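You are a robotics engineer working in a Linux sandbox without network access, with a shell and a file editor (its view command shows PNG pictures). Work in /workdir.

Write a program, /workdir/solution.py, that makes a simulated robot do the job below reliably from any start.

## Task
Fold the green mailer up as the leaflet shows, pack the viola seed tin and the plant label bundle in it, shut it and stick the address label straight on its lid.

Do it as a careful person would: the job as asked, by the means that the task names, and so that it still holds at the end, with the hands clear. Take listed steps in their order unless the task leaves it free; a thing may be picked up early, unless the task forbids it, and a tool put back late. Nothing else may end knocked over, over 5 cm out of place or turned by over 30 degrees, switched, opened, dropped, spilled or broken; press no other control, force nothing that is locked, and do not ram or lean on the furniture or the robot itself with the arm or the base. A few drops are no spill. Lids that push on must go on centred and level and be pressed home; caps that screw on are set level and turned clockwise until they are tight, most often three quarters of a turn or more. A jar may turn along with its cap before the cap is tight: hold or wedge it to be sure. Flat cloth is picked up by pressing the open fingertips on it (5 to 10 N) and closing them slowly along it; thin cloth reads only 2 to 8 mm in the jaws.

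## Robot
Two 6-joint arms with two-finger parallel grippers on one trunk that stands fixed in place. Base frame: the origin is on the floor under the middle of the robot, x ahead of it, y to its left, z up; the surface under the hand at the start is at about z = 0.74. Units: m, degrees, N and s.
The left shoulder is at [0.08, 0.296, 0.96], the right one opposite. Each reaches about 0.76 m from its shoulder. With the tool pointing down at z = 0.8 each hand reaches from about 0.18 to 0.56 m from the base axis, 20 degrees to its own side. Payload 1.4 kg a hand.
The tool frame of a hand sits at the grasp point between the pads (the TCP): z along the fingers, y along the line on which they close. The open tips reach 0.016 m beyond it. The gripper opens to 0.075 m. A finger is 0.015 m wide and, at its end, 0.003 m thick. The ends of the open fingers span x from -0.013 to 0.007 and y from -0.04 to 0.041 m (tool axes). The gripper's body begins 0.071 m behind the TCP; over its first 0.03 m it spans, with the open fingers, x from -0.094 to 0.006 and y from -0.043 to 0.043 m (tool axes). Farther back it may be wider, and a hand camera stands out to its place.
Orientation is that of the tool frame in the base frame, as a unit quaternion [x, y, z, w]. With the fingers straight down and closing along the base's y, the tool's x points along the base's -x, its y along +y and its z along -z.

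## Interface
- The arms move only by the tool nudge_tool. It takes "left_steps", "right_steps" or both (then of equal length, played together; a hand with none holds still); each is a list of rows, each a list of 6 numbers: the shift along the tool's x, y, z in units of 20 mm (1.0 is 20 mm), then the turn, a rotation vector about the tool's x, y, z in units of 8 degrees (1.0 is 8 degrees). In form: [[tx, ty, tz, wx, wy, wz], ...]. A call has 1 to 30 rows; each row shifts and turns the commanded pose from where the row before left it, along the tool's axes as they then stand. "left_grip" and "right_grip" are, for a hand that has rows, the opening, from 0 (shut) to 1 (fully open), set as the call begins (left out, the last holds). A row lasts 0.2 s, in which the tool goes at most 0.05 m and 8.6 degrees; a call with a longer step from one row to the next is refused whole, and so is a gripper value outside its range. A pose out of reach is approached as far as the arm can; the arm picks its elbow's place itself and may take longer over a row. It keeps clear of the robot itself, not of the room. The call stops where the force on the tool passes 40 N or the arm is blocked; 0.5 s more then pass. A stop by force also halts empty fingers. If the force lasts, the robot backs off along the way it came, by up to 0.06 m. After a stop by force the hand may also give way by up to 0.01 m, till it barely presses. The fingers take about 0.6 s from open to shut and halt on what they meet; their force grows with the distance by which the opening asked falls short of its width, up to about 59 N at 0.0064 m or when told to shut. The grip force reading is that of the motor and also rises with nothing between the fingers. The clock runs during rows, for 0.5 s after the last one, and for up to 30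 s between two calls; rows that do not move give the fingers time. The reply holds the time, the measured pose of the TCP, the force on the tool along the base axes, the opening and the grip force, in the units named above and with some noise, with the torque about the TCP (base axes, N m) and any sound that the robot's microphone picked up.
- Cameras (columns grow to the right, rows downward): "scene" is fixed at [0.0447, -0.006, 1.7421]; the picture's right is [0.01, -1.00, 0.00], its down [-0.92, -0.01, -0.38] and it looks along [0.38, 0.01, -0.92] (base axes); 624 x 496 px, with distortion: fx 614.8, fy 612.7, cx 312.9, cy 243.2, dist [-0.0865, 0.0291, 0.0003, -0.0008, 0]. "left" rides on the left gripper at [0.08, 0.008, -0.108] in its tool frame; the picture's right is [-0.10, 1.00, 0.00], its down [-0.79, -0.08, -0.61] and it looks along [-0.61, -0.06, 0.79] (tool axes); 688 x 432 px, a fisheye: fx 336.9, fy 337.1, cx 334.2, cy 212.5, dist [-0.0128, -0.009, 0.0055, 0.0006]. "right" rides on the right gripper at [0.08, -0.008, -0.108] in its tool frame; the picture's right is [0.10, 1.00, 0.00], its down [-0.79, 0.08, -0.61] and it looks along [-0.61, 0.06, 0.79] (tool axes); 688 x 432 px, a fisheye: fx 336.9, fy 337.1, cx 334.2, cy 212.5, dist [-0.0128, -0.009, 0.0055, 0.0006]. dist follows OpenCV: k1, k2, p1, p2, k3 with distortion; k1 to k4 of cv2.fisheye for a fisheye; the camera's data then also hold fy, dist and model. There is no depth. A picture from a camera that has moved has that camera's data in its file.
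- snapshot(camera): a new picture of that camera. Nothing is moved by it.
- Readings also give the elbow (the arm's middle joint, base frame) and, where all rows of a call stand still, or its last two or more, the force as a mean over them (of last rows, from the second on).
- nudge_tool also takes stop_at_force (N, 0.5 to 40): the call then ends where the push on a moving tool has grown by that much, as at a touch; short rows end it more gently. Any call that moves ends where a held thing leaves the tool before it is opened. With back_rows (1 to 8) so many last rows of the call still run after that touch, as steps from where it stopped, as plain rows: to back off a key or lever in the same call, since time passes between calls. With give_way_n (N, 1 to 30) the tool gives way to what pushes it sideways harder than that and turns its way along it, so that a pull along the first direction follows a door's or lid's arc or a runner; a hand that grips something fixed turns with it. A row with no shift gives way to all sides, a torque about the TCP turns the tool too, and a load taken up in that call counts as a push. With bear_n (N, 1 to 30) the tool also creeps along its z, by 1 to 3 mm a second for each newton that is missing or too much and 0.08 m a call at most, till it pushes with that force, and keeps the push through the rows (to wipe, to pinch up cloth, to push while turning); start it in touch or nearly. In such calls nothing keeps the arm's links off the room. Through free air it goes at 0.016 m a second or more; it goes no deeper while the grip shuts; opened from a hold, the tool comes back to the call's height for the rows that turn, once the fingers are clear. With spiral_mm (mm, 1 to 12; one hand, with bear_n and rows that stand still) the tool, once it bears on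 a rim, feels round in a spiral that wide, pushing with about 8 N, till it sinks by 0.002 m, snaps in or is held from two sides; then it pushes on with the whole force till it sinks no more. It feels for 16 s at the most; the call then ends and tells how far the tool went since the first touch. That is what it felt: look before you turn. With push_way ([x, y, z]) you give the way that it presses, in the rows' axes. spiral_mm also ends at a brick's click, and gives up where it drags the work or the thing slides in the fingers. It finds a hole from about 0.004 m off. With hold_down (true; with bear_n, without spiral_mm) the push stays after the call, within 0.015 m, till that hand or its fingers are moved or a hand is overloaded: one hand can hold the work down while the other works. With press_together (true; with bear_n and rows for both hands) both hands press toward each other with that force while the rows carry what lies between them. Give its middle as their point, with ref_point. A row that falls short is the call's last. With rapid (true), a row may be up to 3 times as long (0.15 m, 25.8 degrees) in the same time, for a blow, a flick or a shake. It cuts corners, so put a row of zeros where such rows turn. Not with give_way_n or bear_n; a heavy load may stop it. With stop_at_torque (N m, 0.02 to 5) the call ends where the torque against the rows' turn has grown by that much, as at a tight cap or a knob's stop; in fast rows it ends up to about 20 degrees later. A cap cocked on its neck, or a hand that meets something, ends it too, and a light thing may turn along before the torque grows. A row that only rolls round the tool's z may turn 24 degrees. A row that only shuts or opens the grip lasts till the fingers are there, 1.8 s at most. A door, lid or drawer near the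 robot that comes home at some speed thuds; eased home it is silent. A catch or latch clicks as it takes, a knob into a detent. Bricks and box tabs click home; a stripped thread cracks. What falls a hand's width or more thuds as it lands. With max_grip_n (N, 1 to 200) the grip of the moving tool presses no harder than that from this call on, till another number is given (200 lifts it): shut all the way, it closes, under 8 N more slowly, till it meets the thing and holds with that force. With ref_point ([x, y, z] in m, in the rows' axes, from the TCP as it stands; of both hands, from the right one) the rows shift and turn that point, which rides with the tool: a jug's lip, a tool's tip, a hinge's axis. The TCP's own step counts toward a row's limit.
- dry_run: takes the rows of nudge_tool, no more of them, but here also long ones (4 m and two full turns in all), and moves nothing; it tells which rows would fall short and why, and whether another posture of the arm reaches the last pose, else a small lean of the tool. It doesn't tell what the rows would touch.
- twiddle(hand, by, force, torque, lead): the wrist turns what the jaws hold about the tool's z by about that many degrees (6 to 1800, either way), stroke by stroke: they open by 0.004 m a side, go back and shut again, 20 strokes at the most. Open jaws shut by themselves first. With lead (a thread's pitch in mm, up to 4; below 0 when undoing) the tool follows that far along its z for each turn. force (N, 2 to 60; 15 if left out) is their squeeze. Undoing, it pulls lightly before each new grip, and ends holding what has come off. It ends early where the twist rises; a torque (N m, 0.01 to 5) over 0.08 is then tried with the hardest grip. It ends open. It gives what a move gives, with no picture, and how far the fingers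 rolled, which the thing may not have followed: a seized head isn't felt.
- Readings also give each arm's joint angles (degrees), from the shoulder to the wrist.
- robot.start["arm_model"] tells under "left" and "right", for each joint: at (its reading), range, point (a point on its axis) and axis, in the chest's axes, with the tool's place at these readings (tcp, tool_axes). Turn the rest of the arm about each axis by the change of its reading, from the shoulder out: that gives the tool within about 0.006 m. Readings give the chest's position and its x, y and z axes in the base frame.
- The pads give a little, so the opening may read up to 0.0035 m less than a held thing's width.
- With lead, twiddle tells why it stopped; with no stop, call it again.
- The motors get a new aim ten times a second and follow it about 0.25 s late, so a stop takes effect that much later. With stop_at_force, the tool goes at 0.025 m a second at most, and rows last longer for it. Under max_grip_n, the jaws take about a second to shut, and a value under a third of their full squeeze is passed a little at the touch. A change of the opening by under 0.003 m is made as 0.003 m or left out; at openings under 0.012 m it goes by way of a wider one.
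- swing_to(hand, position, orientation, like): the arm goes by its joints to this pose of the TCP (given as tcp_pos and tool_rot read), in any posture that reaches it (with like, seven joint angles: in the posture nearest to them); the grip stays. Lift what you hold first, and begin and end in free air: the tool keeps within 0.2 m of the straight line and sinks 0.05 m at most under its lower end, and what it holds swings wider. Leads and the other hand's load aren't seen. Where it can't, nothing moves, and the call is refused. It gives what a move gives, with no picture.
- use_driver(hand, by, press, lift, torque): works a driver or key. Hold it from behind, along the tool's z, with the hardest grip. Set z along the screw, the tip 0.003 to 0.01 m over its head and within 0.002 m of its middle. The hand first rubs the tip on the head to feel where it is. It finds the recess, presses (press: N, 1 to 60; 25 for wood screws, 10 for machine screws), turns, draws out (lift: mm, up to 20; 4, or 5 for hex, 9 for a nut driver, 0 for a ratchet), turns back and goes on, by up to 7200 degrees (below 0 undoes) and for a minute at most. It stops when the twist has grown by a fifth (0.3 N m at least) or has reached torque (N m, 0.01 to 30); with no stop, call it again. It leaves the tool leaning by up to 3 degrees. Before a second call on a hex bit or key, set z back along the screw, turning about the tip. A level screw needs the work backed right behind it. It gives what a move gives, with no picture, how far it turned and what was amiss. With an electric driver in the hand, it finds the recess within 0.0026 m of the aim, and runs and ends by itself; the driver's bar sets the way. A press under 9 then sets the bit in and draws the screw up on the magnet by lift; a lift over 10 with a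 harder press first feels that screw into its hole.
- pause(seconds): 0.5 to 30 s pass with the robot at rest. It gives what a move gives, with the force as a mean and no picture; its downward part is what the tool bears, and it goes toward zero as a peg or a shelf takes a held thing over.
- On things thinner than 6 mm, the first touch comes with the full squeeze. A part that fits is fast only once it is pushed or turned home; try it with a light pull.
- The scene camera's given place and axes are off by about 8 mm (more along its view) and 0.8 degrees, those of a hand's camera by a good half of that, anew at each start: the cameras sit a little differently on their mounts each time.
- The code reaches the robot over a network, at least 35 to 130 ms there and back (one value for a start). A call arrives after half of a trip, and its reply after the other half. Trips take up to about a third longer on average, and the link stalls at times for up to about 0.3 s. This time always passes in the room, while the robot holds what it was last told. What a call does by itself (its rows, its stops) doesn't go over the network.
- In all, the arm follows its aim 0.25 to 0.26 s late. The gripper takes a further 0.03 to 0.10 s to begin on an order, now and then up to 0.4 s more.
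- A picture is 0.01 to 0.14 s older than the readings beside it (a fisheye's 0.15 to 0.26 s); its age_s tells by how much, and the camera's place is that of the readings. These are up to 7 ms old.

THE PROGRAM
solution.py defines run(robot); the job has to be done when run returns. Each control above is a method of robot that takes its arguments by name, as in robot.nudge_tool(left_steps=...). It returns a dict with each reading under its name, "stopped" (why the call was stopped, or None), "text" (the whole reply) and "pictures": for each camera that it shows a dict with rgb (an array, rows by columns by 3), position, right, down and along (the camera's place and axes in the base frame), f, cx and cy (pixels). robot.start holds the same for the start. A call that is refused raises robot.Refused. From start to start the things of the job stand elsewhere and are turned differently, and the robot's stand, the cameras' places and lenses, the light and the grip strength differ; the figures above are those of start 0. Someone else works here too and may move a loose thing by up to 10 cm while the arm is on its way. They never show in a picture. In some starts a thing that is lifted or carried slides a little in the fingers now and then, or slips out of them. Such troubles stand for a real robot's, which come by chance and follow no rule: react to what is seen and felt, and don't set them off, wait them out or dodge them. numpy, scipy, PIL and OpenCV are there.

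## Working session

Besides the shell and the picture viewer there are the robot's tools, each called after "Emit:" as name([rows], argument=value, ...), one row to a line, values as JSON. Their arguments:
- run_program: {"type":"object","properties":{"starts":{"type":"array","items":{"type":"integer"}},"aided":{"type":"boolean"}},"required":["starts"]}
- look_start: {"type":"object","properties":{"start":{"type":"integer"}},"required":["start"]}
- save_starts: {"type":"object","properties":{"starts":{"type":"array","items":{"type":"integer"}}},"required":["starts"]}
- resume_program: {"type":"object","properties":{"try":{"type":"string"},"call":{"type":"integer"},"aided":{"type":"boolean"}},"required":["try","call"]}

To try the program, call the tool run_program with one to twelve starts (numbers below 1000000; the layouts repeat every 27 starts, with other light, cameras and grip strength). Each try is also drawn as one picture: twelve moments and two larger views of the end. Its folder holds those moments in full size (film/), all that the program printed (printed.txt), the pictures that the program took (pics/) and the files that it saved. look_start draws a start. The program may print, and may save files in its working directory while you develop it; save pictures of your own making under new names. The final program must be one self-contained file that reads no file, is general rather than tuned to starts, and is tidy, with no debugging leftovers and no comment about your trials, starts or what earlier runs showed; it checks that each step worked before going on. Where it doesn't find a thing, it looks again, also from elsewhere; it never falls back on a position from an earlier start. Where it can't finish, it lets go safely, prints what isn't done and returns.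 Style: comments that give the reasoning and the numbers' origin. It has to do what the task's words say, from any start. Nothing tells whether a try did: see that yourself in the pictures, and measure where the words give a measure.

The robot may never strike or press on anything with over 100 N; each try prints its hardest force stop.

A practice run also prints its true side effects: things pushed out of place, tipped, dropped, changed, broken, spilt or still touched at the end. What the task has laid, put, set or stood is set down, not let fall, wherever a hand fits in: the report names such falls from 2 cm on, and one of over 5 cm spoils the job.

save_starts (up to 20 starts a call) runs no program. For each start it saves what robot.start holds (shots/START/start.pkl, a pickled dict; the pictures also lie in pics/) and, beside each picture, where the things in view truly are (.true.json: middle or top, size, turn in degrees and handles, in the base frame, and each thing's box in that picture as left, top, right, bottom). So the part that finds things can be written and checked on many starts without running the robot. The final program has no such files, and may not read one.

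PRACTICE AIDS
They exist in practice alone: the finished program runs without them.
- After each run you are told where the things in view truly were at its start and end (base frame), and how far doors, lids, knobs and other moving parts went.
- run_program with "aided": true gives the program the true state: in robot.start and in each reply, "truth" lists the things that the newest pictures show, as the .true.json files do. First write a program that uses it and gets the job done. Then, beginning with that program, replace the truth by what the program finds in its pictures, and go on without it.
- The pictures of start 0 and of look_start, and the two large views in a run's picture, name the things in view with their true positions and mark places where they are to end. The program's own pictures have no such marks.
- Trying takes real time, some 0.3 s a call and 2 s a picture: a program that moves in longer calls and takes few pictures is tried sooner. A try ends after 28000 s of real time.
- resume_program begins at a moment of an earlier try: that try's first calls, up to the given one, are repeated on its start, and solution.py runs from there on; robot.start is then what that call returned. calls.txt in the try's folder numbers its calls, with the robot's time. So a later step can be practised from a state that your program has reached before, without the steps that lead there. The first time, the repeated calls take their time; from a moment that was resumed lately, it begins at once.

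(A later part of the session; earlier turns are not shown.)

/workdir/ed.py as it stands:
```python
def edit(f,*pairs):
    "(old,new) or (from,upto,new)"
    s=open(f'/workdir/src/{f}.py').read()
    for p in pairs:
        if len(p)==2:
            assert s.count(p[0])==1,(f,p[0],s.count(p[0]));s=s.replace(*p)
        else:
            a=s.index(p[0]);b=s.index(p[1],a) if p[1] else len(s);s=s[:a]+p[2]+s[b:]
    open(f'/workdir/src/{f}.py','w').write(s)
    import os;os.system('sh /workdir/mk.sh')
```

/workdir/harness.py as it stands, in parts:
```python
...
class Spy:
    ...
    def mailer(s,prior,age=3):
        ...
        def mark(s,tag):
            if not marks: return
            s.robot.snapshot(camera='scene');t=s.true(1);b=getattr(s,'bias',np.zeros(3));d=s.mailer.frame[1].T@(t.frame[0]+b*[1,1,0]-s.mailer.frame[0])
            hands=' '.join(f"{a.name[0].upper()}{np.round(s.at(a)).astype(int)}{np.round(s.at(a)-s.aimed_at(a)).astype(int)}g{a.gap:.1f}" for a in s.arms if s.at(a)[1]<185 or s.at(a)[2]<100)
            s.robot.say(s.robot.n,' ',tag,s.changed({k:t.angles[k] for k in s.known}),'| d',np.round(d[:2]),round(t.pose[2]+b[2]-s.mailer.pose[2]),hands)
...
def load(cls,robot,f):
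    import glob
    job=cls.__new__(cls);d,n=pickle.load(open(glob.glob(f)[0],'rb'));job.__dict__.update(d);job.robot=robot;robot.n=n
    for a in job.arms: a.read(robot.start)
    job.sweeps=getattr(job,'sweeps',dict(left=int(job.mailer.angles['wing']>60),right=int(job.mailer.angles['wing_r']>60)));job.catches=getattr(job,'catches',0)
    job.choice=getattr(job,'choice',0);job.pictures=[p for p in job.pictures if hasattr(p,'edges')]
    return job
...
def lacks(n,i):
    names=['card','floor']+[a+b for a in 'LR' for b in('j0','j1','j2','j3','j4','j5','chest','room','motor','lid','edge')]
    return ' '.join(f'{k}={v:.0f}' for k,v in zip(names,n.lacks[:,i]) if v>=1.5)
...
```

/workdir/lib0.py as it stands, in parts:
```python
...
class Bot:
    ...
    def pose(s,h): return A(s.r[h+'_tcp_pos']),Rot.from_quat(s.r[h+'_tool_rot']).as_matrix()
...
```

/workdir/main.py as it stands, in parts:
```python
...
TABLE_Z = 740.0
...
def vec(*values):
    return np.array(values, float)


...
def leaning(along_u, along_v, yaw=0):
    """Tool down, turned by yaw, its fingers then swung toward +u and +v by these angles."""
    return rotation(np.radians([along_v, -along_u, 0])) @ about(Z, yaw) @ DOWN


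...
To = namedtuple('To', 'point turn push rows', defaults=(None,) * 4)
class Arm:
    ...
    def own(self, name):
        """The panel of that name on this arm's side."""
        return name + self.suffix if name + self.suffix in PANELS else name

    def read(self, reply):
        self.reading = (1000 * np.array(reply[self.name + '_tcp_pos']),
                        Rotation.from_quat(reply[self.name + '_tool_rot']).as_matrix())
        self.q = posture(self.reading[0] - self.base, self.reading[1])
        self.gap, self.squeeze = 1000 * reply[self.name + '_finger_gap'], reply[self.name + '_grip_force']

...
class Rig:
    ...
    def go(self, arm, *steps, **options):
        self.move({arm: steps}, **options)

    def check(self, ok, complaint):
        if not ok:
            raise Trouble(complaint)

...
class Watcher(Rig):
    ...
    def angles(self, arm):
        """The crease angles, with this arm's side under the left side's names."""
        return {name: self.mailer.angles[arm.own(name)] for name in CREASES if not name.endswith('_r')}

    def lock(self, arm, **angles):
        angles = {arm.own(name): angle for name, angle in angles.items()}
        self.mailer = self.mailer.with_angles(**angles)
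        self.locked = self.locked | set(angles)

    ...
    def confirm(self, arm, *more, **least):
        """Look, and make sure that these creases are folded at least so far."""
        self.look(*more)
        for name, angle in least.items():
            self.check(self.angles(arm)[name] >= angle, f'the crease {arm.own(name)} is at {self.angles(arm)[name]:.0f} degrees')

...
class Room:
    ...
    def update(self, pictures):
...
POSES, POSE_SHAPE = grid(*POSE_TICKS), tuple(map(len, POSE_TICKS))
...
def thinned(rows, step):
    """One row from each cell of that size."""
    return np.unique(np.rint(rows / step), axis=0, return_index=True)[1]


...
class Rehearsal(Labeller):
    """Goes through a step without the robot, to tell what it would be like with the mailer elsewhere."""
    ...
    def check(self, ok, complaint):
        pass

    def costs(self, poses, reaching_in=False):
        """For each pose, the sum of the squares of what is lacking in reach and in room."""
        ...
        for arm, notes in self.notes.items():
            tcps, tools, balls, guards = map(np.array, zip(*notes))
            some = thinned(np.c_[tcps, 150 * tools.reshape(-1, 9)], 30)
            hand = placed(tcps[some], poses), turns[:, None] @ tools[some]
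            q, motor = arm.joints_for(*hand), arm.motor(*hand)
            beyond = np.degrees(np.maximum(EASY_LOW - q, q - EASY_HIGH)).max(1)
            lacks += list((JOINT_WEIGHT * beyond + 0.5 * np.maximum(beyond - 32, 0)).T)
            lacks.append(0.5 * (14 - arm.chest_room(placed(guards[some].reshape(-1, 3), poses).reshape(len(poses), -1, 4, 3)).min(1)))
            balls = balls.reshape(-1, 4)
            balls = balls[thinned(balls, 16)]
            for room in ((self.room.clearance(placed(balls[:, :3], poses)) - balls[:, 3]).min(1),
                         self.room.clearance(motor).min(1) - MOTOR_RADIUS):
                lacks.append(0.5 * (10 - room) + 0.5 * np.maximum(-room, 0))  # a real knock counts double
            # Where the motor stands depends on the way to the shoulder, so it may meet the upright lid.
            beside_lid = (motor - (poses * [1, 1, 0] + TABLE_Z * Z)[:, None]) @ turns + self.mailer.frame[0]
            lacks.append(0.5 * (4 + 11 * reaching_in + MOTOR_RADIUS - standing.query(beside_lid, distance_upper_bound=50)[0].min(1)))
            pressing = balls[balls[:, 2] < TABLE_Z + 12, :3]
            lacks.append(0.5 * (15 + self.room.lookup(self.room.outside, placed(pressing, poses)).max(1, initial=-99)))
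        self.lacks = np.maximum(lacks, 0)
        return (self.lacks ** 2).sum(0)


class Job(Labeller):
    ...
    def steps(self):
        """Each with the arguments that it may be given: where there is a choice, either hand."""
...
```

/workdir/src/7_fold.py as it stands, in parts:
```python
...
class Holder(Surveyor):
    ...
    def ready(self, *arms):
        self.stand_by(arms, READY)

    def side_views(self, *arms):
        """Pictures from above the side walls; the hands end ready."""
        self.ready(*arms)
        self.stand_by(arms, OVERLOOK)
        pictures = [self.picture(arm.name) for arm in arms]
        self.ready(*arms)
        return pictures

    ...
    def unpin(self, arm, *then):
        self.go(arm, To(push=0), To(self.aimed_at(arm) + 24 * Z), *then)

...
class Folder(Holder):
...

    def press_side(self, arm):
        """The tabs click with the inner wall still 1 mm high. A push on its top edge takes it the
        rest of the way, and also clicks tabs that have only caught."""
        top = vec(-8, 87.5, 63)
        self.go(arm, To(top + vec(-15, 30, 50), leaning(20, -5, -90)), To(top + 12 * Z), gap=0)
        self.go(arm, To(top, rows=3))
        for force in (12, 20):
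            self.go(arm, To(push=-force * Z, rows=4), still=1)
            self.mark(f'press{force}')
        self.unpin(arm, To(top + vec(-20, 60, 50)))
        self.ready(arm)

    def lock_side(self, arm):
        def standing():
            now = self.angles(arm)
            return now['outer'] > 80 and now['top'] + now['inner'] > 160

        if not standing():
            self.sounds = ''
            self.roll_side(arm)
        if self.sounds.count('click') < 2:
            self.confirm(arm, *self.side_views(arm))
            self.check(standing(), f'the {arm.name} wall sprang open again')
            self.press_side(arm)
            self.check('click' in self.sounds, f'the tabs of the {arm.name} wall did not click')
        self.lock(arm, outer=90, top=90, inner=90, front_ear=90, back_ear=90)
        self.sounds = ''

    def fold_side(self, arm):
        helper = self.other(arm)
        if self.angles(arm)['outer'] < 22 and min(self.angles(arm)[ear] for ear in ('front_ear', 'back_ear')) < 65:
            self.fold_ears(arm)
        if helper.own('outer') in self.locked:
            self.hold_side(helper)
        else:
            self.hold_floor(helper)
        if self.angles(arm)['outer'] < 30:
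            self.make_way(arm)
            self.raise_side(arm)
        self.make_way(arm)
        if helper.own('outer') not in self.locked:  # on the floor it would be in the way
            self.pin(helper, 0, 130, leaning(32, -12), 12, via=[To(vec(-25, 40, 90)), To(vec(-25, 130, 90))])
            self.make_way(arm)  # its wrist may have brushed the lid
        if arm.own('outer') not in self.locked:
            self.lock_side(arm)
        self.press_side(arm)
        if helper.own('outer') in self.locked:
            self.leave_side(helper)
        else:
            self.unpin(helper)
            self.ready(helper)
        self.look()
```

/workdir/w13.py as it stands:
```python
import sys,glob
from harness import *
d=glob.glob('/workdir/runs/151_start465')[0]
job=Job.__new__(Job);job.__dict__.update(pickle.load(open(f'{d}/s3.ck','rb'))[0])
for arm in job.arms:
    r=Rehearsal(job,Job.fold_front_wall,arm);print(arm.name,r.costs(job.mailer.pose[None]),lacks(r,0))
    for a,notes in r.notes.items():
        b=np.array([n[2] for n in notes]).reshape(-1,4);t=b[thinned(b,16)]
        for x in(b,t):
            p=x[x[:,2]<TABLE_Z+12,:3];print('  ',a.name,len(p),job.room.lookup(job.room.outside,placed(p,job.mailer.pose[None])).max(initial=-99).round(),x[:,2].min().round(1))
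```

```bash
cd /workdir && for r in 094_start18 097_start2; do grep -m1 -B16 "did not click" runs/$r/log.txt | cut -c1-160; echo; done; grep -l "press20" runs/*/log.txt | grep -v 151_
```

```text
257   pinched fw=89 | d [1. 3.] -1 L[ 55 102 113][ 0  0 -4]g2.4 R[ 7 33  4][0 0 1]g40.8
259   seat l=15 llw=-10 | d [-2.  4.] 2 L[ 42 104 113][ 7  3 -3]g2.4 R[ 7 32  4][-1 -1  1]g40.8
264 LOOK [459 -10   9] fw=91 l=8 lbe=108 llw=-3 ERR lbe=108(101)
271   edge9 fw=88 lbe=101 | d [0. 3.] 0 L[  5 183  15][-3  0  1]g75.1 R[ 7 29  5][-1 -6  2]g41.1
274   prised liw=18 | d [0. 3.] 0 L[  2 121  90][ -6 -12   0]g74.5 R[ 8 33  5][ 0 -2  2]g40.8
277 LOOK [461  -8   9] fw=91 lbe=107 lwt=6 liw=11 ERR lwt=6(0) liw=11(18)
281   pinched liw=28 fw=88 lbe=101 | d [-2.  1.] 0 L[  2 191  28][ 2 -1  1]g2.4 R[ 6 35  5][ 1 -2  2]g40.8
283   top liw=10 lwt=0 row=4 low=80 | d [-0. -1.] -1 L[  3  95 118][ 3  2 10]g2.4 R[ 7 35  6][ 2 -2  3]g40.8
288 LOOK [463  -8   9] fw=91 lbe=107 low=39 row=-0 lwt=8 ERR lbe=107(101) lwt=8(1)
293 LOOK [464  -8   9]  ERR lwt=8(1)
296   arc liw=71 lwt=45 low=91 lbe=101 | d [-2.  2.] 0 L[ 1 78 46][-2  6 -9]g50.3 R[ -1 130   7][0 0 4]g40.5
299   down liw=109 lwt=42 lfe=94 fw=88 lbe=92 | d [-2.  2.] 0 L[ 2 75 22][ 2 -2  5]g36.0 R[ -1 131   7][1 1 4]g40.5
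301   squeezed liw=122 lwt=57 lfe=90 | d [-2.  2.] 0 L[ 4 90 21][4 0 6]g8.2 R[ -1 131   7][1 1 4]g40.5
304   10  | d [-2.  2.] 0 L[ 2 90 18][2 0 4]g8.2 R[ -1 131   7][1 1 4]g40.8
306   16  | d [-2.  2.] 0 L[ 2 90 17][2 0 3]g8.2 R[ -1 131   7][1 1 4]g40.8
308   22  | d [-2.  2.] 0 L[-3 94 11][-3  4 -3]g8.2 R[  0 131   7][1 1 4]g40.8
311 TROUBLE While trying to fold the left side wall: the tabs of the left wall did not click.

267   edge9 fw=88 lbe=98 | d [-0.  2.] 0 L[  4 185  14][-4  1  0]g75.0 R[ 6 28  5][-1 -7  2]g41.3
270   prised  | d [-0.  2.] 0 L[  4 122  90][ -4 -10   0]g74.9 R[ 7 31  4][-1 -3  1]g40.9
273 LOOK [423   0  13] fw=92 lwt=5 liw=8
277   edge3 liw=13 fw=88 lwt=2 | d [-1.  0.] 0 L[ -2 182  15][-4 -1  1]g75.0 R[ 6 32  5][-1 -5  2]g41.0
280   prised liw=30 low=30 lwt=13 | d [-1. -0.] 0 L[ -5 128  87][-7 -4 -3]g75.0 R[ 7 33  5][ 0 -3  2]g40.9
283 LOOK [424   0  13] fw=92 low=9 lwt=5 liw=11
287   pinched liw=21 fw=88 | d [-1.  2.] 0 L[  2 190  30][ 2 -2  3]g2.3 R[ 6 32  5][ 0 -4  2]g40.9
289   top liw=8 low=79 row=5 lwt=2 | d [-1. -2.] 0 L[  2  97 119][ 2  4 11]g2.4 R[ 6 32  7][ 1 -4  4]g40.9
294 LOOK [426   1  14] fw=92 bw=85 low=38 row=-0 lwt=8
299 LOOK [427   1  14] lbe=101 POSE [ 3.4 -1.1 -0. ]
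302   arc liw=37 low=90 lwt=96 lbe=94 | d [-3.  2.] 0 L[ 1 95 40][-2  6 -9]g50.4 R[ -3 130   6][ 0 -1  3]g40.5
305   down liw=50 fw=88 lwt=99 lbe=90 lfe=90 | d [-3.  2.] 0 L[ 1 76 22][ 1 -1  5]g36.1 R[ -3 130   6][ 0 -1  3]g40.5
307   squeezed liw=111 lwt=69 | d [-2.  1.] 0 L[ 3 90 23][3 0 8]g8.6 R[ -2 130   6][0 0 3]g40.6
310   10  | d [-2.  1.] 0 L[ 2 92 22][2 2 8]g8.6 R[ -2 130   6][0 0 3]g40.6
312   16  | d [-2.  1.] 0 L[ 1 94 20][1 4 6]g8.6 R[ -2 130   6][0 0 3]g40.6
314   22 liw=108 lwt=72 | d [-2.  1.] 0 L[-2 97 15][-2  7  1]g8.6 R[ -2 130   6][0 0 3]g40.6
317 TROUBLE While trying to fold the left side wall: the tabs of the left wall did not click.

runs/100_start2/log.txt
runs/115_start37/log.txt
runs/119_start43/log.txt
runs/121_start327/log.txt
```

```bash
cd /workdir && cat > /tmp/e.py <<'E'
import sys;sys.path.insert(0,'/workdir')
from ed import edit
s=open('/workdir/src/7_fold.py').read()
old=s[s.index('    def press_side'):s.index('    def fold_side')]
edit('7_fold',(old,'''    def press_side(self, arm):
        """The tabs click with the inner wall still 1 mm high. A push on its top edge takes it the rest
        of the way. The fingers point a little outward, or their flat ends would rest on the outer wall."""
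        top = vec(-8, 87.5, 63)
        self.go(arm, To(top + vec(-15, 30, 50), leaning(20, 7, -90)), To(top + 12 * Z), gap=0)
        self.go(arm, To(top, rows=3))
        for force in (12, 20):
            self.go(arm, To(push=-force * Z, rows=4), still=1)
            self.mark(f'press{force}')
        self.unpin(arm, To(top + vec(-20, 60, 50)))
        self.ready(arm)

    def lock_side(self, arm):
        """The clicks may go unheard. Then a look tells, for only its tabs keep the wall from springing open."""
        def standing():
            now = self.angles(arm)
            return now['outer'] > 80 and now['top'] + now['inner'] > 160

        self.sounds = ''
        for stage in [self.press_side] if standing() else [self.roll_side, self.press_side]:
            stage(arm)
            if self.sounds.count('click') < 2:
                self.confirm(arm, *self.side_views(arm))
                self.check(standing(), f'the {arm.name} wall sprang open again')
        self.lock(arm, outer=90, top=90, inner=90, front_ear=90, back_ear=90)

'''),
('''        if arm.own('outer') not in self.locked:
            self.lock_side(arm)
        self.press_side(arm)
''','''        self.lock_side(arm)
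'''))
edit('A_job',('''            balls = balls.reshape(-1, 4)
            balls = balls[thinned(balls, 16)]
''','''            balls = balls.reshape(-1, 4)
            pressing, balls = balls[balls[:, 2] < TABLE_Z + 12, :3], balls[thinned(balls, 16)]
'''),('''            pressing = balls[balls[:, 2] < TABLE_Z + 12, :3]
            lacks.append(0.5 * (15''','''            # A finger that presses beyond the table's edge would tip the blank up.
            lacks.append(0.5 * (15'''))
E
python /tmp/e.py && python w13.py && cat > w14.py <<'E'
"cost of a step at its checkpoint pose, and the best anywhere"
import sys,glob
from harness import *
for run in sys.argv[2:]:
  d=glob.glob(f'/workdir/runs/{run}*')[0]
  for i in map(int,sys.argv[1].split(',')):
    job=Job.__new__(Job);job.__dict__.update(pickle.load(open(f'{d}/s{i}.ck','rb'))[0])
    title,step,options=job.steps()[i];out=[]
    for o,extra in options.items():
        r=Rehearsal(job,step,*o);c=r.costs(job.mailer.pose[None])[0];l=lacks(r,0)
        C=ndimage.uniform_filter(r.costs(POSES).reshape(POSE_SHAPE),3).ravel();b=C.argmin();r.costs(POSES[b][None])
        out.append(f'{o[0].name[0]} here {c:.0f} ({l}) best {C[b]:.0f} {POSES[b].astype(int)} ({lacks(r,0)}) n<9 {(C<9).sum()}')
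    print(run,i,' | '.join(out),flush=True)
E
nproc; (for r in 151_start465 151_start458 151_start464 151_start463; do python w14.py 1,2,3,4,6,7 $r > /tmp/o_$r.txt 2>&1 & done; wait); cat /tmp/o_151*.txt
```

```text
left [351.8] Lchest=7 Ledge=16 Rlid=6
   left 6 18.0 743.3
   left 2 18.0 743.3
   right 42 -22.0 744.2
   right 0 -99.0 752.2
right [273.7] Ledge=16 Rj5=3
   left 42 18.0 744.2
   left 0 -99.0 752.2
   right 6 -28.0 743.3
   right 2 -28.0 743.3
2
151_start458 1 l here 1 () best -0 [330  90   4] () n<9 346 | r here 0 () best -0 [310 165 -16] () n<9 146
151_start458 2 l here 2402 (Lj3=4 Lj5=22 Lchest=40 Rchest=18) best 2 [420  90  24] () n<9 9 | r here 2242 (Lchest=9 Rchest=47) best 0 [420 135 -20] () n<9 121
151_start458 3 l here 214 (Lj5=15) best 15 [390  60   0] (Lj5=3 Rlid=2) n<9 0 | r here 134 (Llid=6 Rj5=6 Rchest=8 Rroom=3) best 35 [380 195  16] (card=2 Llid=5) n<9 0
151_start458 4 r here 0 () best -0 [420 105  12] () n<9 465
151_start458 6 l here 14 (Lj3=4) best -0 [450  75  16] () n<9 103 | r here 2166 (Rj2=33 Rj3=4 Rroom=3 Rmotor=32) best 23 [390 165   4] (Rroom=3) n<9 0
151_start458 7 r here 256 (Rj2=2 Rj3=2 Rroom=16) best 4 [390 165  16] (Rroom=3) n<9 26
151_start463 1 l here 11861 (card=2 Lj2=99 Lroom=14 Lmotor=42) best 0 [ 360 -120   28] () n<9 243 | r here 2381 (card=2 Lj2=38 Rj2=31) best -0 [330 -75   0] () n<9 124
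151_start463 2 l here 4552 (Lj2=64 Lj3=6 Lj5=19 Lmotor=4) best -0 [430 -75  12] () n<9 190 | r here 0 () best 1 [420 -75 -24] () n<9 66
151_start463 3 l here 226 (Lj5=4 Lroom=15) best 23 [ 400 -120  -20] (Rlid=2) n<9 0 | r here 460 (Llid=6 Rj2=3 Rj5=3 Rchest=20) best 16 [470   0   4] (Llid=4) n<9 0
151_start463 4 r here 8 (card=3) best -0 [450 -45   4] () n<9 443
151_start463 6 l here 0 () best -0 [460 -45   8] () n<9 166 | r here 210 (Rroom=14) best 3 [430   0  -8] () n<9 16
151_start463 7 r here 196 (Rroom=14) best -0 [470   0 -16] () n<9 641
151_start464 1 l here 28708 (Lj2=126 Lj3=11 Lroom=54 Lmotor=99) best 0 [370 -30  16] () n<9 231 | r here 870 (Rroom=30) best 0 [380  45 -28] () n<9 24
151_start464 2 l here 32 (Lchest=6) best 0 [430  15  20] () n<9 166 | r here 976 (Rj2=25 Rj3=9 Rj5=16) best -0 [430  30 -20] () n<9 199
151_start464 3 l here 102 (Lj5=3 Lchest=7 Rlid=7) best 21 [410 -60 -16] (Lj5=2 Rlid=4) n<9 0 | r here 21 (Llid=2 Rj5=4) best 23 [400   0   8] (Llid=4 Rj5=2) n<9 0
151_start464 4 r here 409 (Rroom=20) best -0 [ 450 -150  -12] () n<9 1100
151_start464 6 l here 0 () best -0 [460   0  16] () n<9 181 | r here 0 () best -0 [460   0 -16] () n<9 209
151_start464 7 r here 0 () best -0 [470  30 -12] () n<9 1207
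151_start465 1 l here 2162 (Lj2=46 Lmotor=4) best 19 [400   0  16] (Lroom=2) n<9 0 | r here 2083 (Rroom=46) best 72 [400  45 -28] (floor=4) n<9 0
151_start465 2 l here 0 () best 1 [410 -30  12] () n<9 104 | r here 1894 (Rj2=40 Rj3=8 Rj5=16) best -0 [440  15 -20] () n<9 138
151_start465 3 l here 352 (Lchest=7 Ledge=16 Rlid=6) best 26 [440 -75 -12] (Rlid=4) n<9 0 | r here 274 (Ledge=16 Rj5=3) best 21 [440 -15   4] (Llid=4) n<9 0
151_start465 4 r here 334 (Rroom=18) best -0 [ 430 -195  -12] () n<9 806
151_start465 6 l here 4 (Lroom=2) best -0 [440 -75   4] () n<9 126 | r here 0 () best -0 [470 -60 -12] () n<9 173
151_start465 7 l here 4 (Lroom=2) best -0 [470 -15  -4] () n<9 631
```

Emit:
run_program(starts=[458,465,467,468,469,470,471,472,473,474], aided=true)

```text
start 458: the program ran to its end; ended at 837 s after 408 calls; force stops 0; side effects: sp box front is still touched; picture: runs/152_start458/film.png
truly, at the start (base frame, m): green mailer middle [0.283, 0.176, 0.741], turned -91.0 degrees; viola seed tin middle [0.284, 0.469, 0.748], turned -146.0 degrees; green mailer inside top [0.287, 0.176, 0.743], turned -91.0 degrees; plant label bundle middle [0.423, 0.414, 0.748], turned 161.0 degrees; address label middle [0.389, -0.252, 0.815], turned -101.0 degrees; green mailer right outer wall middle [0.281, 0.052, 0.741], turned to -0.0 degrees (shut 90.0, open 0.0); green mailer right wall top middle [0.281, 0.019, 0.741], turned to 0.0 degrees (shut 90.0, open 0.0); green mailer right inner wall middle [0.28, -0.015, 0.741], turned to 0.0 degrees (shut 90.0, open 0.0); green mailer right front ear middle [0.199, 0.064, 0.741], turned to -0.0 degrees (shut 90.0, open 0.0); green mailer left inner wall middle [0.286, 0.368, 0.741],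 turned to 0.0 degrees (shut 90.0, open 0.0); green mailer right back ear middle [0.364, 0.062, 0.741], turned to 0.0 degrees (shut 90.0, open 0.0); green mailer left wall top middle [0.286, 0.334, 0.741], turned to 0.0 degrees (shut 90.0, open 0.0); green mailer left back ear middle [0.368, 0.288, 0.741], turned to 0.0 degrees (shut 90.0, open 0.0); green mailer left outer wall middle [0.285, 0.3, 0.741], turned to -0.0 degrees (shut 90.0, open 0.0); green mailer front wall middle [0.199, 0.178, 0.741], turned to -0.0 degrees (shut 90.0, open 0.0); green mailer back wall middle [0.367, 0.175, 0.741], turned to -0.0 degrees (shut 90.0, open 0.0)
truly, at the end (base frame, m): green mailer middle [0.412, 0.158, 0.742], turned -76.0 degrees; viola seed tin middle [0.284, 0.469, 0.748], turned -146.0 degrees; green mailer inside top [0.415, 0.159, 0.743], turned -76.0 degrees; plant label bundle middle [0.423, 0.414, 0.748], turned 161.0 degrees; address label middle [0.389, -0.252, 0.815], turned -101.0 degrees; green mailer left outer wall middle [0.388, 0.249, 0.773], turned to 89.5 degrees (shut 90.0, open 0.0); green mailer left inner wall middle [0.39, 0.242, 0.773], turned to 86.6 degrees (shut 90.0, open 0.0); green mailer left wall top middle [0.389, 0.246, 0.803], turned to 92.7 degrees (shut 90.0, open 0.0); green mailer right wall top middle [0.433, 0.071, 0.804], turned to 80.7 degrees (shut 90.0, open 0.0); green mailer right lid wing middle [0.49, 0.071, 0.856], turned to -13.7 degrees (shut 90.0, open 0.0); green mailer right inner wall middle [0.433, 0.074, 0.774], turned to 98.5 degrees (shut 90.0, open 0.0); green mailer right outer wall middle [0.434, 0.068, 0.773], turned to 89.6 degrees (shut 90.0, open 0.0); green mailer right front ear middle [0.404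, 0.063, 0.771], turned to 89.5 degrees (shut 90.0, open 0.0); green mailer right back ear middle [0.463, 0.078, 0.772], turned to 89.5 degrees (shut 90.0, open 0.0); green mailer front wall middle [0.359, 0.145, 0.772], turned to 89.1 degrees (shut 90.0, open 0.0); green mailer lid middle [0.459, 0.17, 0.855], turned to 4.9 degrees (shut 90.0, open 0.0)
truly, parts that move: green mailer right outer wall turns from 90 (shut) to 0 (open) degrees: -0 at the start, -0.4 to 90.4 on the way, 89.6 at the end; green mailer right wall top turns from 90 (shut) to 0 (open) degrees: 0 at the start, -0.2 to 99.5 on the way, 80.7 at the end; green mailer right inner wall turns from 90 (shut) to 0 (open) degrees: 0 at the start, -0.2 to 106.5 on the way, 98.5 at the end; green mailer right front ear turns from 90 (shut) to 0 (open) degrees: -0 at the start, -31.9 to 143.6 on the way, 89.5 at the end; green mailer left inner wall turns from 90 (shut) to 0 (open) degrees: 0 at the start, -0.1 to 110.2 on the way, 86.6 at the end; green mailer right back ear turns from 90 (shut) to 0 (open) degrees: 0 at the start, -24 to 155.4 on the way, 89.5 at the end; green mailer left wall top turns from 90 (shut) to 0 (open) degrees: 0 at the start, -0.1 to 94.9 on the way, 92.7 at the end; green mailer left back ear turns from 90 (shut) to 0 (open) degrees: 0 at the start, -24 to 160.1 on the way, 89.5 at the end
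390 While trying to fold the other side wall: a move fell short.
391 While backing off: a move fell short.
393 While backing off: a move fell short.
401 While backing off: a move fell short.
408 While backing off: a move fell short.

start 465: the program ran to its end; ended at 870 s after 413 calls; force stops 2, the hardest at 40 N; side effects: sp box right side is still touched; sp box right inner is still touched; sp box left roll is still touched; sp box front is still touched; picture: runs/152_start465/film.png
truly, at the start (base frame, m): green mailer middle [0.394, 0.012, 0.741], turned -99.0 degrees; viola seed tin middle [0.43, 0.302, 0.748], turned 36.0 degrees; green mailer inside top [0.398, 0.011, 0.743], turned -99.0 degrees; plant label bundle middle [0.597, 0.277, 0.748], turned -156.0 degrees; address label middle [0.619, -0.221, 0.815], turned -94.0 degrees; green mailer right front ear middle [0.295, -0.087, 0.741], turned to -0.0 degrees (shut 90.0, open 0.0); green mailer right outer wall middle [0.374, -0.111, 0.741], turned to -0.0 degrees (shut 90.0, open 0.0); green mailer right wall top middle [0.369, -0.144, 0.741], turned to 0.0 degrees (shut 90.0, open 0.0); green mailer left inner wall middle [0.424, 0.2, 0.741], turned to 0.0 degrees (shut 90.0, open 0.0); green mailer right inner wall middle [0.364, -0.177, 0.741], turned to 0.0 degrees (shut 90.0, open 0.0); green mailer front wall middle [0.311, 0.025, 0.741], turned to -0.0 degrees (shut 90.0, open 0.0); green mailer left wall top middle [0.419, 0.168, 0.741], turned to 0.0 degrees (shut 90.0, open 0.0); green mailer left front ear middle [0.331, 0.137, 0.741], turned to -0.0 degrees (shut 90.0, open 0.0); green mailer right back ear middle [0.458, -0.113, 0.741], turned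 to 0.0 degrees (shut 90.0, open 0.0); green mailer left outer wall middle [0.414, 0.134, 0.741], turned to -0.0 degrees (shut 90.0, open 0.0); green mailer back wall middle [0.477, -0.002, 0.741], turned to -0.0 degrees (shut 90.0, open 0.0)
truly, at the end (base frame, m): green mailer middle [0.434, 0.009, 0.741], turned -87.0 degrees; viola seed tin middle [0.43, 0.301, 0.748], turned 37.0 degrees; green mailer inside top [0.438, 0.01, 0.743], turned -87.0 degrees; plant label bundle middle [0.597, 0.277, 0.748], turned -156.0 degrees; address label middle [0.619, -0.221, 0.815], turned -94.0 degrees; green mailer right front ear middle [0.409, -0.082, 0.771], turned to 89.5 degrees (shut 90.0, open 0.0); green mailer left wall top middle [0.429, 0.099, 0.803], turned to 81.5 degrees (shut 90.0, open 0.0); green mailer right outer wall middle [0.44, -0.084, 0.772], turned to 89.6 degrees (shut 90.0, open 0.0); green mailer right inner wall middle [0.439, -0.077, 0.772], turned to 86.4 degrees (shut 90.0, open 0.0); green mailer right wall top middle [0.44, -0.081, 0.802], turned to 94.1 degrees (shut 90.0, open 0.0); green mailer left inner wall middle [0.429, 0.096, 0.774], turned to 97.8 degrees (shut 90.0, open 0.0); green mailer left outer wall middle [0.428, 0.103, 0.772], turned to 89.6 degrees (shut 90.0, open 0.0); green mailer right back ear middle [0.47, -0.079, 0.771], turned to 89.5 degrees (shut 90.0, open 0.0); green mailer left lid wing middle [0.479, 0.117, 0.855], turned to -4.1 degrees (shut 90.0, open 0.0); green mailer front wall middle [0.38, 0.006, 0.772], turned to 89.2 degrees (shut 90.0, open 0.0); green mailer right lid wing middle [0.49, -0.092, 0.855], turned to -0.7 degrees (shut 90.0, open 0.0)
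truly, parts that move: green mailer right front ear turns from 90 (shut) to 0 (open) degrees: -0 at the start, -34.5 to 155.6 on the way, 89.5 at the end; green mailer right outer wall turns from 90 (shut) to 0 (open) degrees: -0 at the start, -3.6 to 90.4 on the way, 89.6 at the end; green mailer right wall top turns from 90 (shut) to 0 (open) degrees: 0 at the start, -0.2 to 94.9 on the way, 94.1 at the end; green mailer left inner wall turns from 90 (shut) to 0 (open) degrees: 0 at the start, -0.1 to 105.8 on the way, 97.8 at the end; green mailer right inner wall turns from 90 (shut) to 0 (open) degrees: 0 at the start, -0.1 to 110.4 on the way, 86.4 at the end; green mailer front wall turns from 90 (shut) to 0 (open) degrees: -0 at the start, -0 to 145.9 on the way, 89.2 at the end; green mailer left wall top turns from 90 (shut) to 0 (open) degrees: 0 at the start, 0 to 98.9 on the way, 81.5 at the end; green mailer left front ear turns from 90 (shut) to 0 (open) degrees: -0 at the start, -26.6 to 162 on the way, 89.5 at the end
367 While trying to fold the other side wall: a move fell short.
368 While backing off: a move fell short.
376 While backing off: a move fell short.
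383 While backing off: a move fell short.
413 While trying to fold the other side wall: a move fell short.

start 467: the program ran to its end; ended at 933 s after 436 calls; force stops 2, the hardest at 40 N; side effects: sp box left side is still touched; sp box left inner is still touched; picture: runs/152_start467/film.png
truly, at the start (base frame, m): green mailer middle [0.291, 0.1, 0.741], turned -114.0 degrees; viola seed tin middle [0.523, 0.278, 0.748], turned 9.0 degrees; green mailer inside top [0.294, 0.099, 0.743], turned -114.0 degrees; plant label bundle middle [0.279, 0.403, 0.748], turned 143.0 degrees; address label middle [0.393, -0.292, 0.815], turned -100.0 degrees; green mailer right outer wall middle [0.24, -0.013, 0.741], turned to -0.0 degrees (shut 90.0, open 0.0); green mailer left front ear middle [0.261, 0.237, 0.741], turned to -0.0 degrees (shut 90.0, open 0.0); green mailer right wall top middle [0.227, -0.044, 0.741], turned to 0.0 degrees (shut 90.0, open 0.0); green mailer right back ear middle [0.32, -0.037, 0.741], turned to 0.0 degrees (shut 90.0, open 0.0); green mailer left wall top middle [0.354, 0.245, 0.741], turned to 0.0 degrees (shut 90.0, open 0.0); green mailer left inner wall middle [0.368, 0.275, 0.741], turned to 0.0 degrees (shut 90.0, open 0.0); green mailer left outer wall middle [0.341, 0.214, 0.741], turned to -0.0 degrees (shut 90.0, open 0.0); green mailer right inner wall middle [0.213, -0.075, 0.741], turned to 0.0 degrees (shut 90.0, open 0.0); green mailer right front ear middle [0.169, 0.03, 0.741], turned to -0.0 degrees (shut 90.0, open 0.0); green mailer back wall middle [0.368, 0.066, 0.741], turned to -0.0 degrees (shut 90.0, open 0.0); green mailer front wall middle [0.214, 0.134, 0.741],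 turned to 0.0 degrees (shut 90.0, open 0.0)
truly, at the end (base frame, m): green mailer middle [0.396, 0.13, 0.742], turned -92.0 degrees; viola seed tin middle [0.523, 0.278, 0.748], turned 9.0 degrees; green mailer inside top [0.4, 0.13, 0.743], turned -92.0 degrees; plant label bundle middle [0.279, 0.403, 0.748], turned 143.0 degrees; address label middle [0.393, -0.292, 0.815], turned -100.0 degrees; green mailer left outer wall middle [0.399, 0.224, 0.772], turned to 89.7 degrees (shut 90.0, open 0.0); green mailer left inner wall middle [0.399, 0.217, 0.772], turned to 86.8 degrees (shut 90.0, open 0.0); green mailer left wall top middle [0.399, 0.22, 0.802], turned to 93.7 degrees (shut 90.0, open 0.0); green mailer right wall top middle [0.393, 0.04, 0.803], turned to 80.8 degrees (shut 90.0, open 0.0); green mailer right lid wing middle [0.446, 0.025, 0.855], turned to -11.0 degrees (shut 90.0, open 0.0); green mailer right outer wall middle [0.393, 0.037, 0.772], turned to 89.6 degrees (shut 90.0, open 0.0); green mailer right inner wall middle [0.393, 0.044, 0.774], turned to 98.4 degrees (shut 90.0, open 0.0); green mailer right back ear middle [0.423, 0.039, 0.771], turned to 89.5 degrees (shut 90.0, open 0.0); green mailer front wall middle [0.342, 0.132, 0.772], turned to 89.3 degrees (shut 90.0, open 0.0); green mailer left lid wing middle [0.448, 0.233, 0.855], turned to -0.8 degrees (shut 90.0, open 0.0); green mailer back wall middle [0.45, 0.128, 0.772], turned to 89.3 degrees (shut 90.0, open 0.0)
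truly, parts that move: green mailer right outer wall turns from 90 (shut) to 0 (open) degrees: -0 at the start, -1 to 90.4 on the way, 89.6 at the end; green mailer left front ear turns from 90 (shut) to 0 (open) degrees: -0 at the start, -33.4 to 156.2 on the way, 89.5 at the end; green mailer right wall top turns from 90 (shut) to 0 (open) degrees: 0 at the start, 0 to 99.3 on the way, 80.8 at the end; green mailer right back ear turns from 90 (shut) to 0 (open) degrees: 0 at the start, -25.2 to 160.3 on the way, 89.5 at the end; green mailer left wall top turns from 90 (shut) to 0 (open) degrees: 0 at the start, -0.6 to 94.9 on the way, 93.7 at the end; green mailer left inner wall turns from 90 (shut) to 0 (open) degrees: 0 at the start, -0.2 to 111.3 on the way, 86.8 at the end; green mailer left outer wall turns from 90 (shut) to 0 (open) degrees: -0 at the start, -4.4 to 90.6 on the way, 89.7 at the end; green mailer right inner wall turns from 90 (shut) to 0 (open) degrees: 0 at the start, -0.5 to 106.6 on the way, 98.4 at the end
402 While trying to fold the other side wall: a move fell short.
403 While backing off: a move fell short.
434 While trying to fold the other side wall: a move fell short.
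435 While backing off: a move fell short.
436 While backing off: a move fell short.

start 468: the program ran to its end; ended at 867 s after 400 calls; force stops 0; side effects: sp box right side is still touched; sp box right inner is still touched; sp box left roll is still touched; picture: runs/152_start468/film.png
truly, at the start (base frame, m): green mailer middle [0.314, -0.061, 0.741], turned -63.0 degrees; viola seed tin middle [0.262, 0.291, 0.748], turned 75.0 degrees; green mailer inside top [0.318, -0.059, 0.743], turned -63.0 degrees; plant label bundle middle [0.44, 0.319, 0.748], turned -145.0 degrees; address label middle [0.47, -0.329, 0.815], turned -111.0 degrees; green mailer front wall middle [0.24, -0.099, 0.741], turned to 0.0 degrees (shut 90.0, open 0.0); green mailer right outer wall middle [0.371, -0.172, 0.741], turned to -0.0 degrees (shut 90.0, open 0.0); green mailer back wall middle [0.39, -0.023, 0.741], turned to -0.0 degrees (shut 90.0, open 0.0); green mailer right front ear middle [0.292, -0.2, 0.741], turned to -0.0 degrees (shut 90.0, open 0.0); green mailer right back ear middle [0.439, -0.125, 0.741], turned to 0.0 degrees (shut 90.0, open 0.0); green mailer right wall top middle [0.386, -0.202, 0.741], turned to 0.0 degrees (shut 90.0, open 0.0); green mailer left back ear middle [0.337, 0.077, 0.741], turned to 0.0 degrees (shut 90.0, open 0.0); green mailer left inner wall middle [0.228, 0.109, 0.741], turned to 0.0 degrees (shut 90.0, open 0.0); green mailer left wall top middle [0.243, 0.08, 0.741], turned to 0.0 degrees (shut 90.0, open 0.0); green mailer right inner wall middle [0.401, -0.232, 0.741], turned to 0.0 degrees (shut 90.0, open 0.0); green mailer left outer wall middle [0.258, 0.049, 0.741], turned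 to -0.0 degrees (shut 90.0, open 0.0)
truly, at the end (base frame, m): green mailer middle [0.401, -0.011, 0.744], turned -93.0 degrees; viola seed tin middle [0.262, 0.291, 0.748], turned 75.0 degrees; green mailer inside top [0.405, -0.011, 0.745], turned -93.0 degrees; plant label bundle middle [0.44, 0.319, 0.748], turned -145.0 degrees; address label middle [0.47, -0.329, 0.815], turned -111.0 degrees; green mailer right front ear middle [0.365, -0.1, 0.771], turned to 89.5 degrees (shut 90.0, open 0.0); green mailer left wall top middle [0.406, 0.078, 0.807], turned to 80.8 degrees (shut 90.0, open 0.0); green mailer right outer wall middle [0.396, -0.105, 0.772], turned to 89.6 degrees (shut 90.0, open 0.0); green mailer right inner wall middle [0.396, -0.098, 0.772], turned to 85.5 degrees (shut 90.0, open 0.0); green mailer right wall top middle [0.396, -0.102, 0.802], turned to 94.9 degrees (shut 90.0, open 0.0); green mailer left inner wall middle [0.406, 0.075, 0.778], turned to 98.4 degrees (shut 90.0, open 0.0); green mailer left outer wall middle [0.407, 0.082, 0.776], turned to 89.6 degrees (shut 90.0, open 0.0); green mailer left front ear middle [0.376, 0.08, 0.775], turned to 89.5 degrees (shut 90.0, open 0.0); green mailer right back ear middle [0.426, -0.103, 0.771], turned to 89.5 degrees (shut 90.0, open 0.0); green mailer left back ear middle [0.437, 0.076, 0.775], turned to 89.5 degrees (shut 90.0, open 0.0); green mailer left lid wing middle [0.467, 0.087, 0.859], turned to -10.9 degrees (shut 90.0, open 0.0)
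truly, parts that move: green mailer front wall turns from 90 (shut) to 0 (open) degrees: 0 at the start, 0 to 141 on the way, 88.9 at the end; green mailer right outer wall turns from 90 (shut) to 0 (open) degrees: -0 at the start, -0.1 to 90.8 on the way, 89.6 at the end; green mailer back wall turns from 90 (shut) to 0 (open) degrees: -0 at the start, -0 to 93.8 on the way, 88.6 at the end; green mailer right front ear turns from 90 (shut) to 0 (open) degrees: -0 at the start, -12.8 to 156.5 on the way, 89.5 at the end; green mailer right back ear turns from 90 (shut) to 0 (open) degrees: 0 at the start, -32.6 to 161.7 on the way, 89.5 at the end; green mailer right wall top turns from 90 (shut) to 0 (open) degrees: 0 at the start, 0 to 94.9 on the way, 94.9 at the end; green mailer left back ear turns from 90 (shut) to 0 (open) degrees: 0 at the start, -32.6 to 162.4 on the way, 89.5 at the end; green mailer left inner wall turns from 90 (shut) to 0 (open) degrees: 0 at the start, 0 to 106 on the way, 98.4 at the end
395 While trying to fold the other side wall: a move fell short.
396 While backing off: a move fell short.
398 While backing off: a move fell short.
399 While backing off: a move fell short.
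400 While backing off: a move fell short.

start 469: the program ran to its end; ended at 1355 s after 684 calls; force stops 1, the hardest at 40 N; side effects: none; picture: runs/152_start469/film.png
truly, at the start (base frame, m): green mailer middle [0.406, 0.1, 0.741], turned -77.0 degrees; viola seed tin middle [0.427, 0.393, 0.748], turned 10.0 degrees; green mailer inside top [0.41, 0.101, 0.743], turned -77.0 degrees; plant label bundle middle [0.592, 0.329, 0.748], turned -180.0 degrees; address label middle [0.574, -0.272, 0.815], turned -106.0 degrees; green mailer right front ear middle [0.35, -0.029, 0.741], turned to -0.0 degrees (shut 90.0, open 0.0); green mailer right wall top middle [0.44, -0.054, 0.741], turned to 0.0 degrees (shut 90.0, open 0.0); green mailer right outer wall middle [0.433, -0.021, 0.741], turned to -0.0 degrees (shut 90.0, open 0.0); green mailer right inner wall middle [0.447, -0.087, 0.741], turned to 0.0 degrees (shut 90.0, open 0.0); green mailer left front ear middle [0.3, 0.193, 0.741], turned to -0.0 degrees (shut 90.0, open 0.0); green mailer left inner wall middle [0.364, 0.286, 0.741], turned to 0.0 degrees (shut 90.0, open 0.0); green mailer left wall top middle [0.371, 0.254, 0.741], turned to 0.0 degrees (shut 90.0, open 0.0); green mailer left outer wall middle [0.379, 0.221, 0.741], turned to -0.0 degrees (shut 90.0, open 0.0); green mailer front wall middle [0.324, 0.082, 0.741], turned to -0.0 degrees (shut 90.0, open 0.0); green mailer left back ear middle [0.462, 0.229, 0.741], turned to 0.0 degrees (shut 90.0, open 0.0); green mailer right back ear middle [0.511, 0.007, 0.741], turned to 0.0 degrees (shut 90.0, open 0.0)
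truly, at the end (base frame, m): address label middle [0.379, -0.093, 0.802], turned -92.0 degrees; green mailer right wall top middle [0.377, -0.162, 0.802], turned to 91.5 degrees (shut 90.0, open 0.0); green mailer left wall top middle [0.381, 0.018, 0.803], turned to 88.1 degrees (shut 90.0, open 0.0); green mailer right outer wall middle [0.377, -0.166, 0.772], turned to 89.6 degrees (shut 90.0, open 0.0); green mailer left outer wall middle [0.381, 0.021, 0.772], turned to 89.5 degrees (shut 90.0, open 0.0); green mailer right lid wing middle [0.379, -0.154, 0.778], turned to 89.0 degrees (shut 90.0, open 0.0); green mailer right inner wall middle [0.377, -0.158, 0.772], turned to 87.8 degrees (shut 90.0, open 0.0); green mailer left lid wing middle [0.382, 0.01, 0.778], turned to 89.0 degrees (shut 90.0, open 0.0); green mailer left inner wall middle [0.381, 0.014, 0.773], turned to 91.2 degrees (shut 90.0, open 0.0); green mailer lid middle [0.38, -0.072, 0.8], turned to 91.5 degrees (shut 90.0, open 0.0); green mailer front wall middle [0.326, -0.071, 0.772], turned to 89.3 degrees (shut 90.0, open 0.0); green mailer tuck flap middle [0.329, -0.071, 0.771], turned to 88.1 degrees (shut 90.0, open 0.0); green mailer back wall middle [0.432, -0.073, 0.772], turned to 91.1 degrees (shut 90.0, open 0.0); label feeder middle [0.613, -0.283, 0.777], turned -106.0 degrees
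truly, parts that move: green mailer right front ear turns from 90 (shut) to 0 (open) degrees: -0 at the start, -34.8 to 159.9 on the way, 89.5 at the end; green mailer right wall top turns from 90 (shut) to 0 (open) degrees: 0 at the start, -0.3 to 95 on the way, 91.5 at the end; green mailer right outer wall turns from 90 (shut) to 0 (open) degrees: -0 at the start, -0.1 to 90.6 on the way, 89.6 at the end; green mailer right inner wall turns from 90 (shut) to 0 (open) degrees: 0 at the start, 0 to 111 on the way, 87.8 at the end; green mailer left front ear turns from 90 (shut) to 0 (open) degrees: -0 at the start, -33.6 to 157.5 on the way, 89.5 at the end; green mailer left inner wall turns from 90 (shut) to 0 (open) degrees: 0 at the start, -0.1 to 108.2 on the way, 91.2 at the end; green mailer left wall top turns from 90 (shut) to 0 (open) degrees: 0 at the start, 0 to 99.1 on the way, 88.1 at the end; green mailer left outer wall turns from 90 (shut) to 0 (open) degrees: -0 at the start, -4.8 to 90.6 on the way, 89.5 at the end
537 While trying to fold the left wing: the crease wing is at 71 degrees.
The mailer is folded, packed, shut and labelled.

start 470: the program ran to its end; ended at 1371 s after 670 calls; force stops 0; side effects: none; picture: runs/152_start470/film.png
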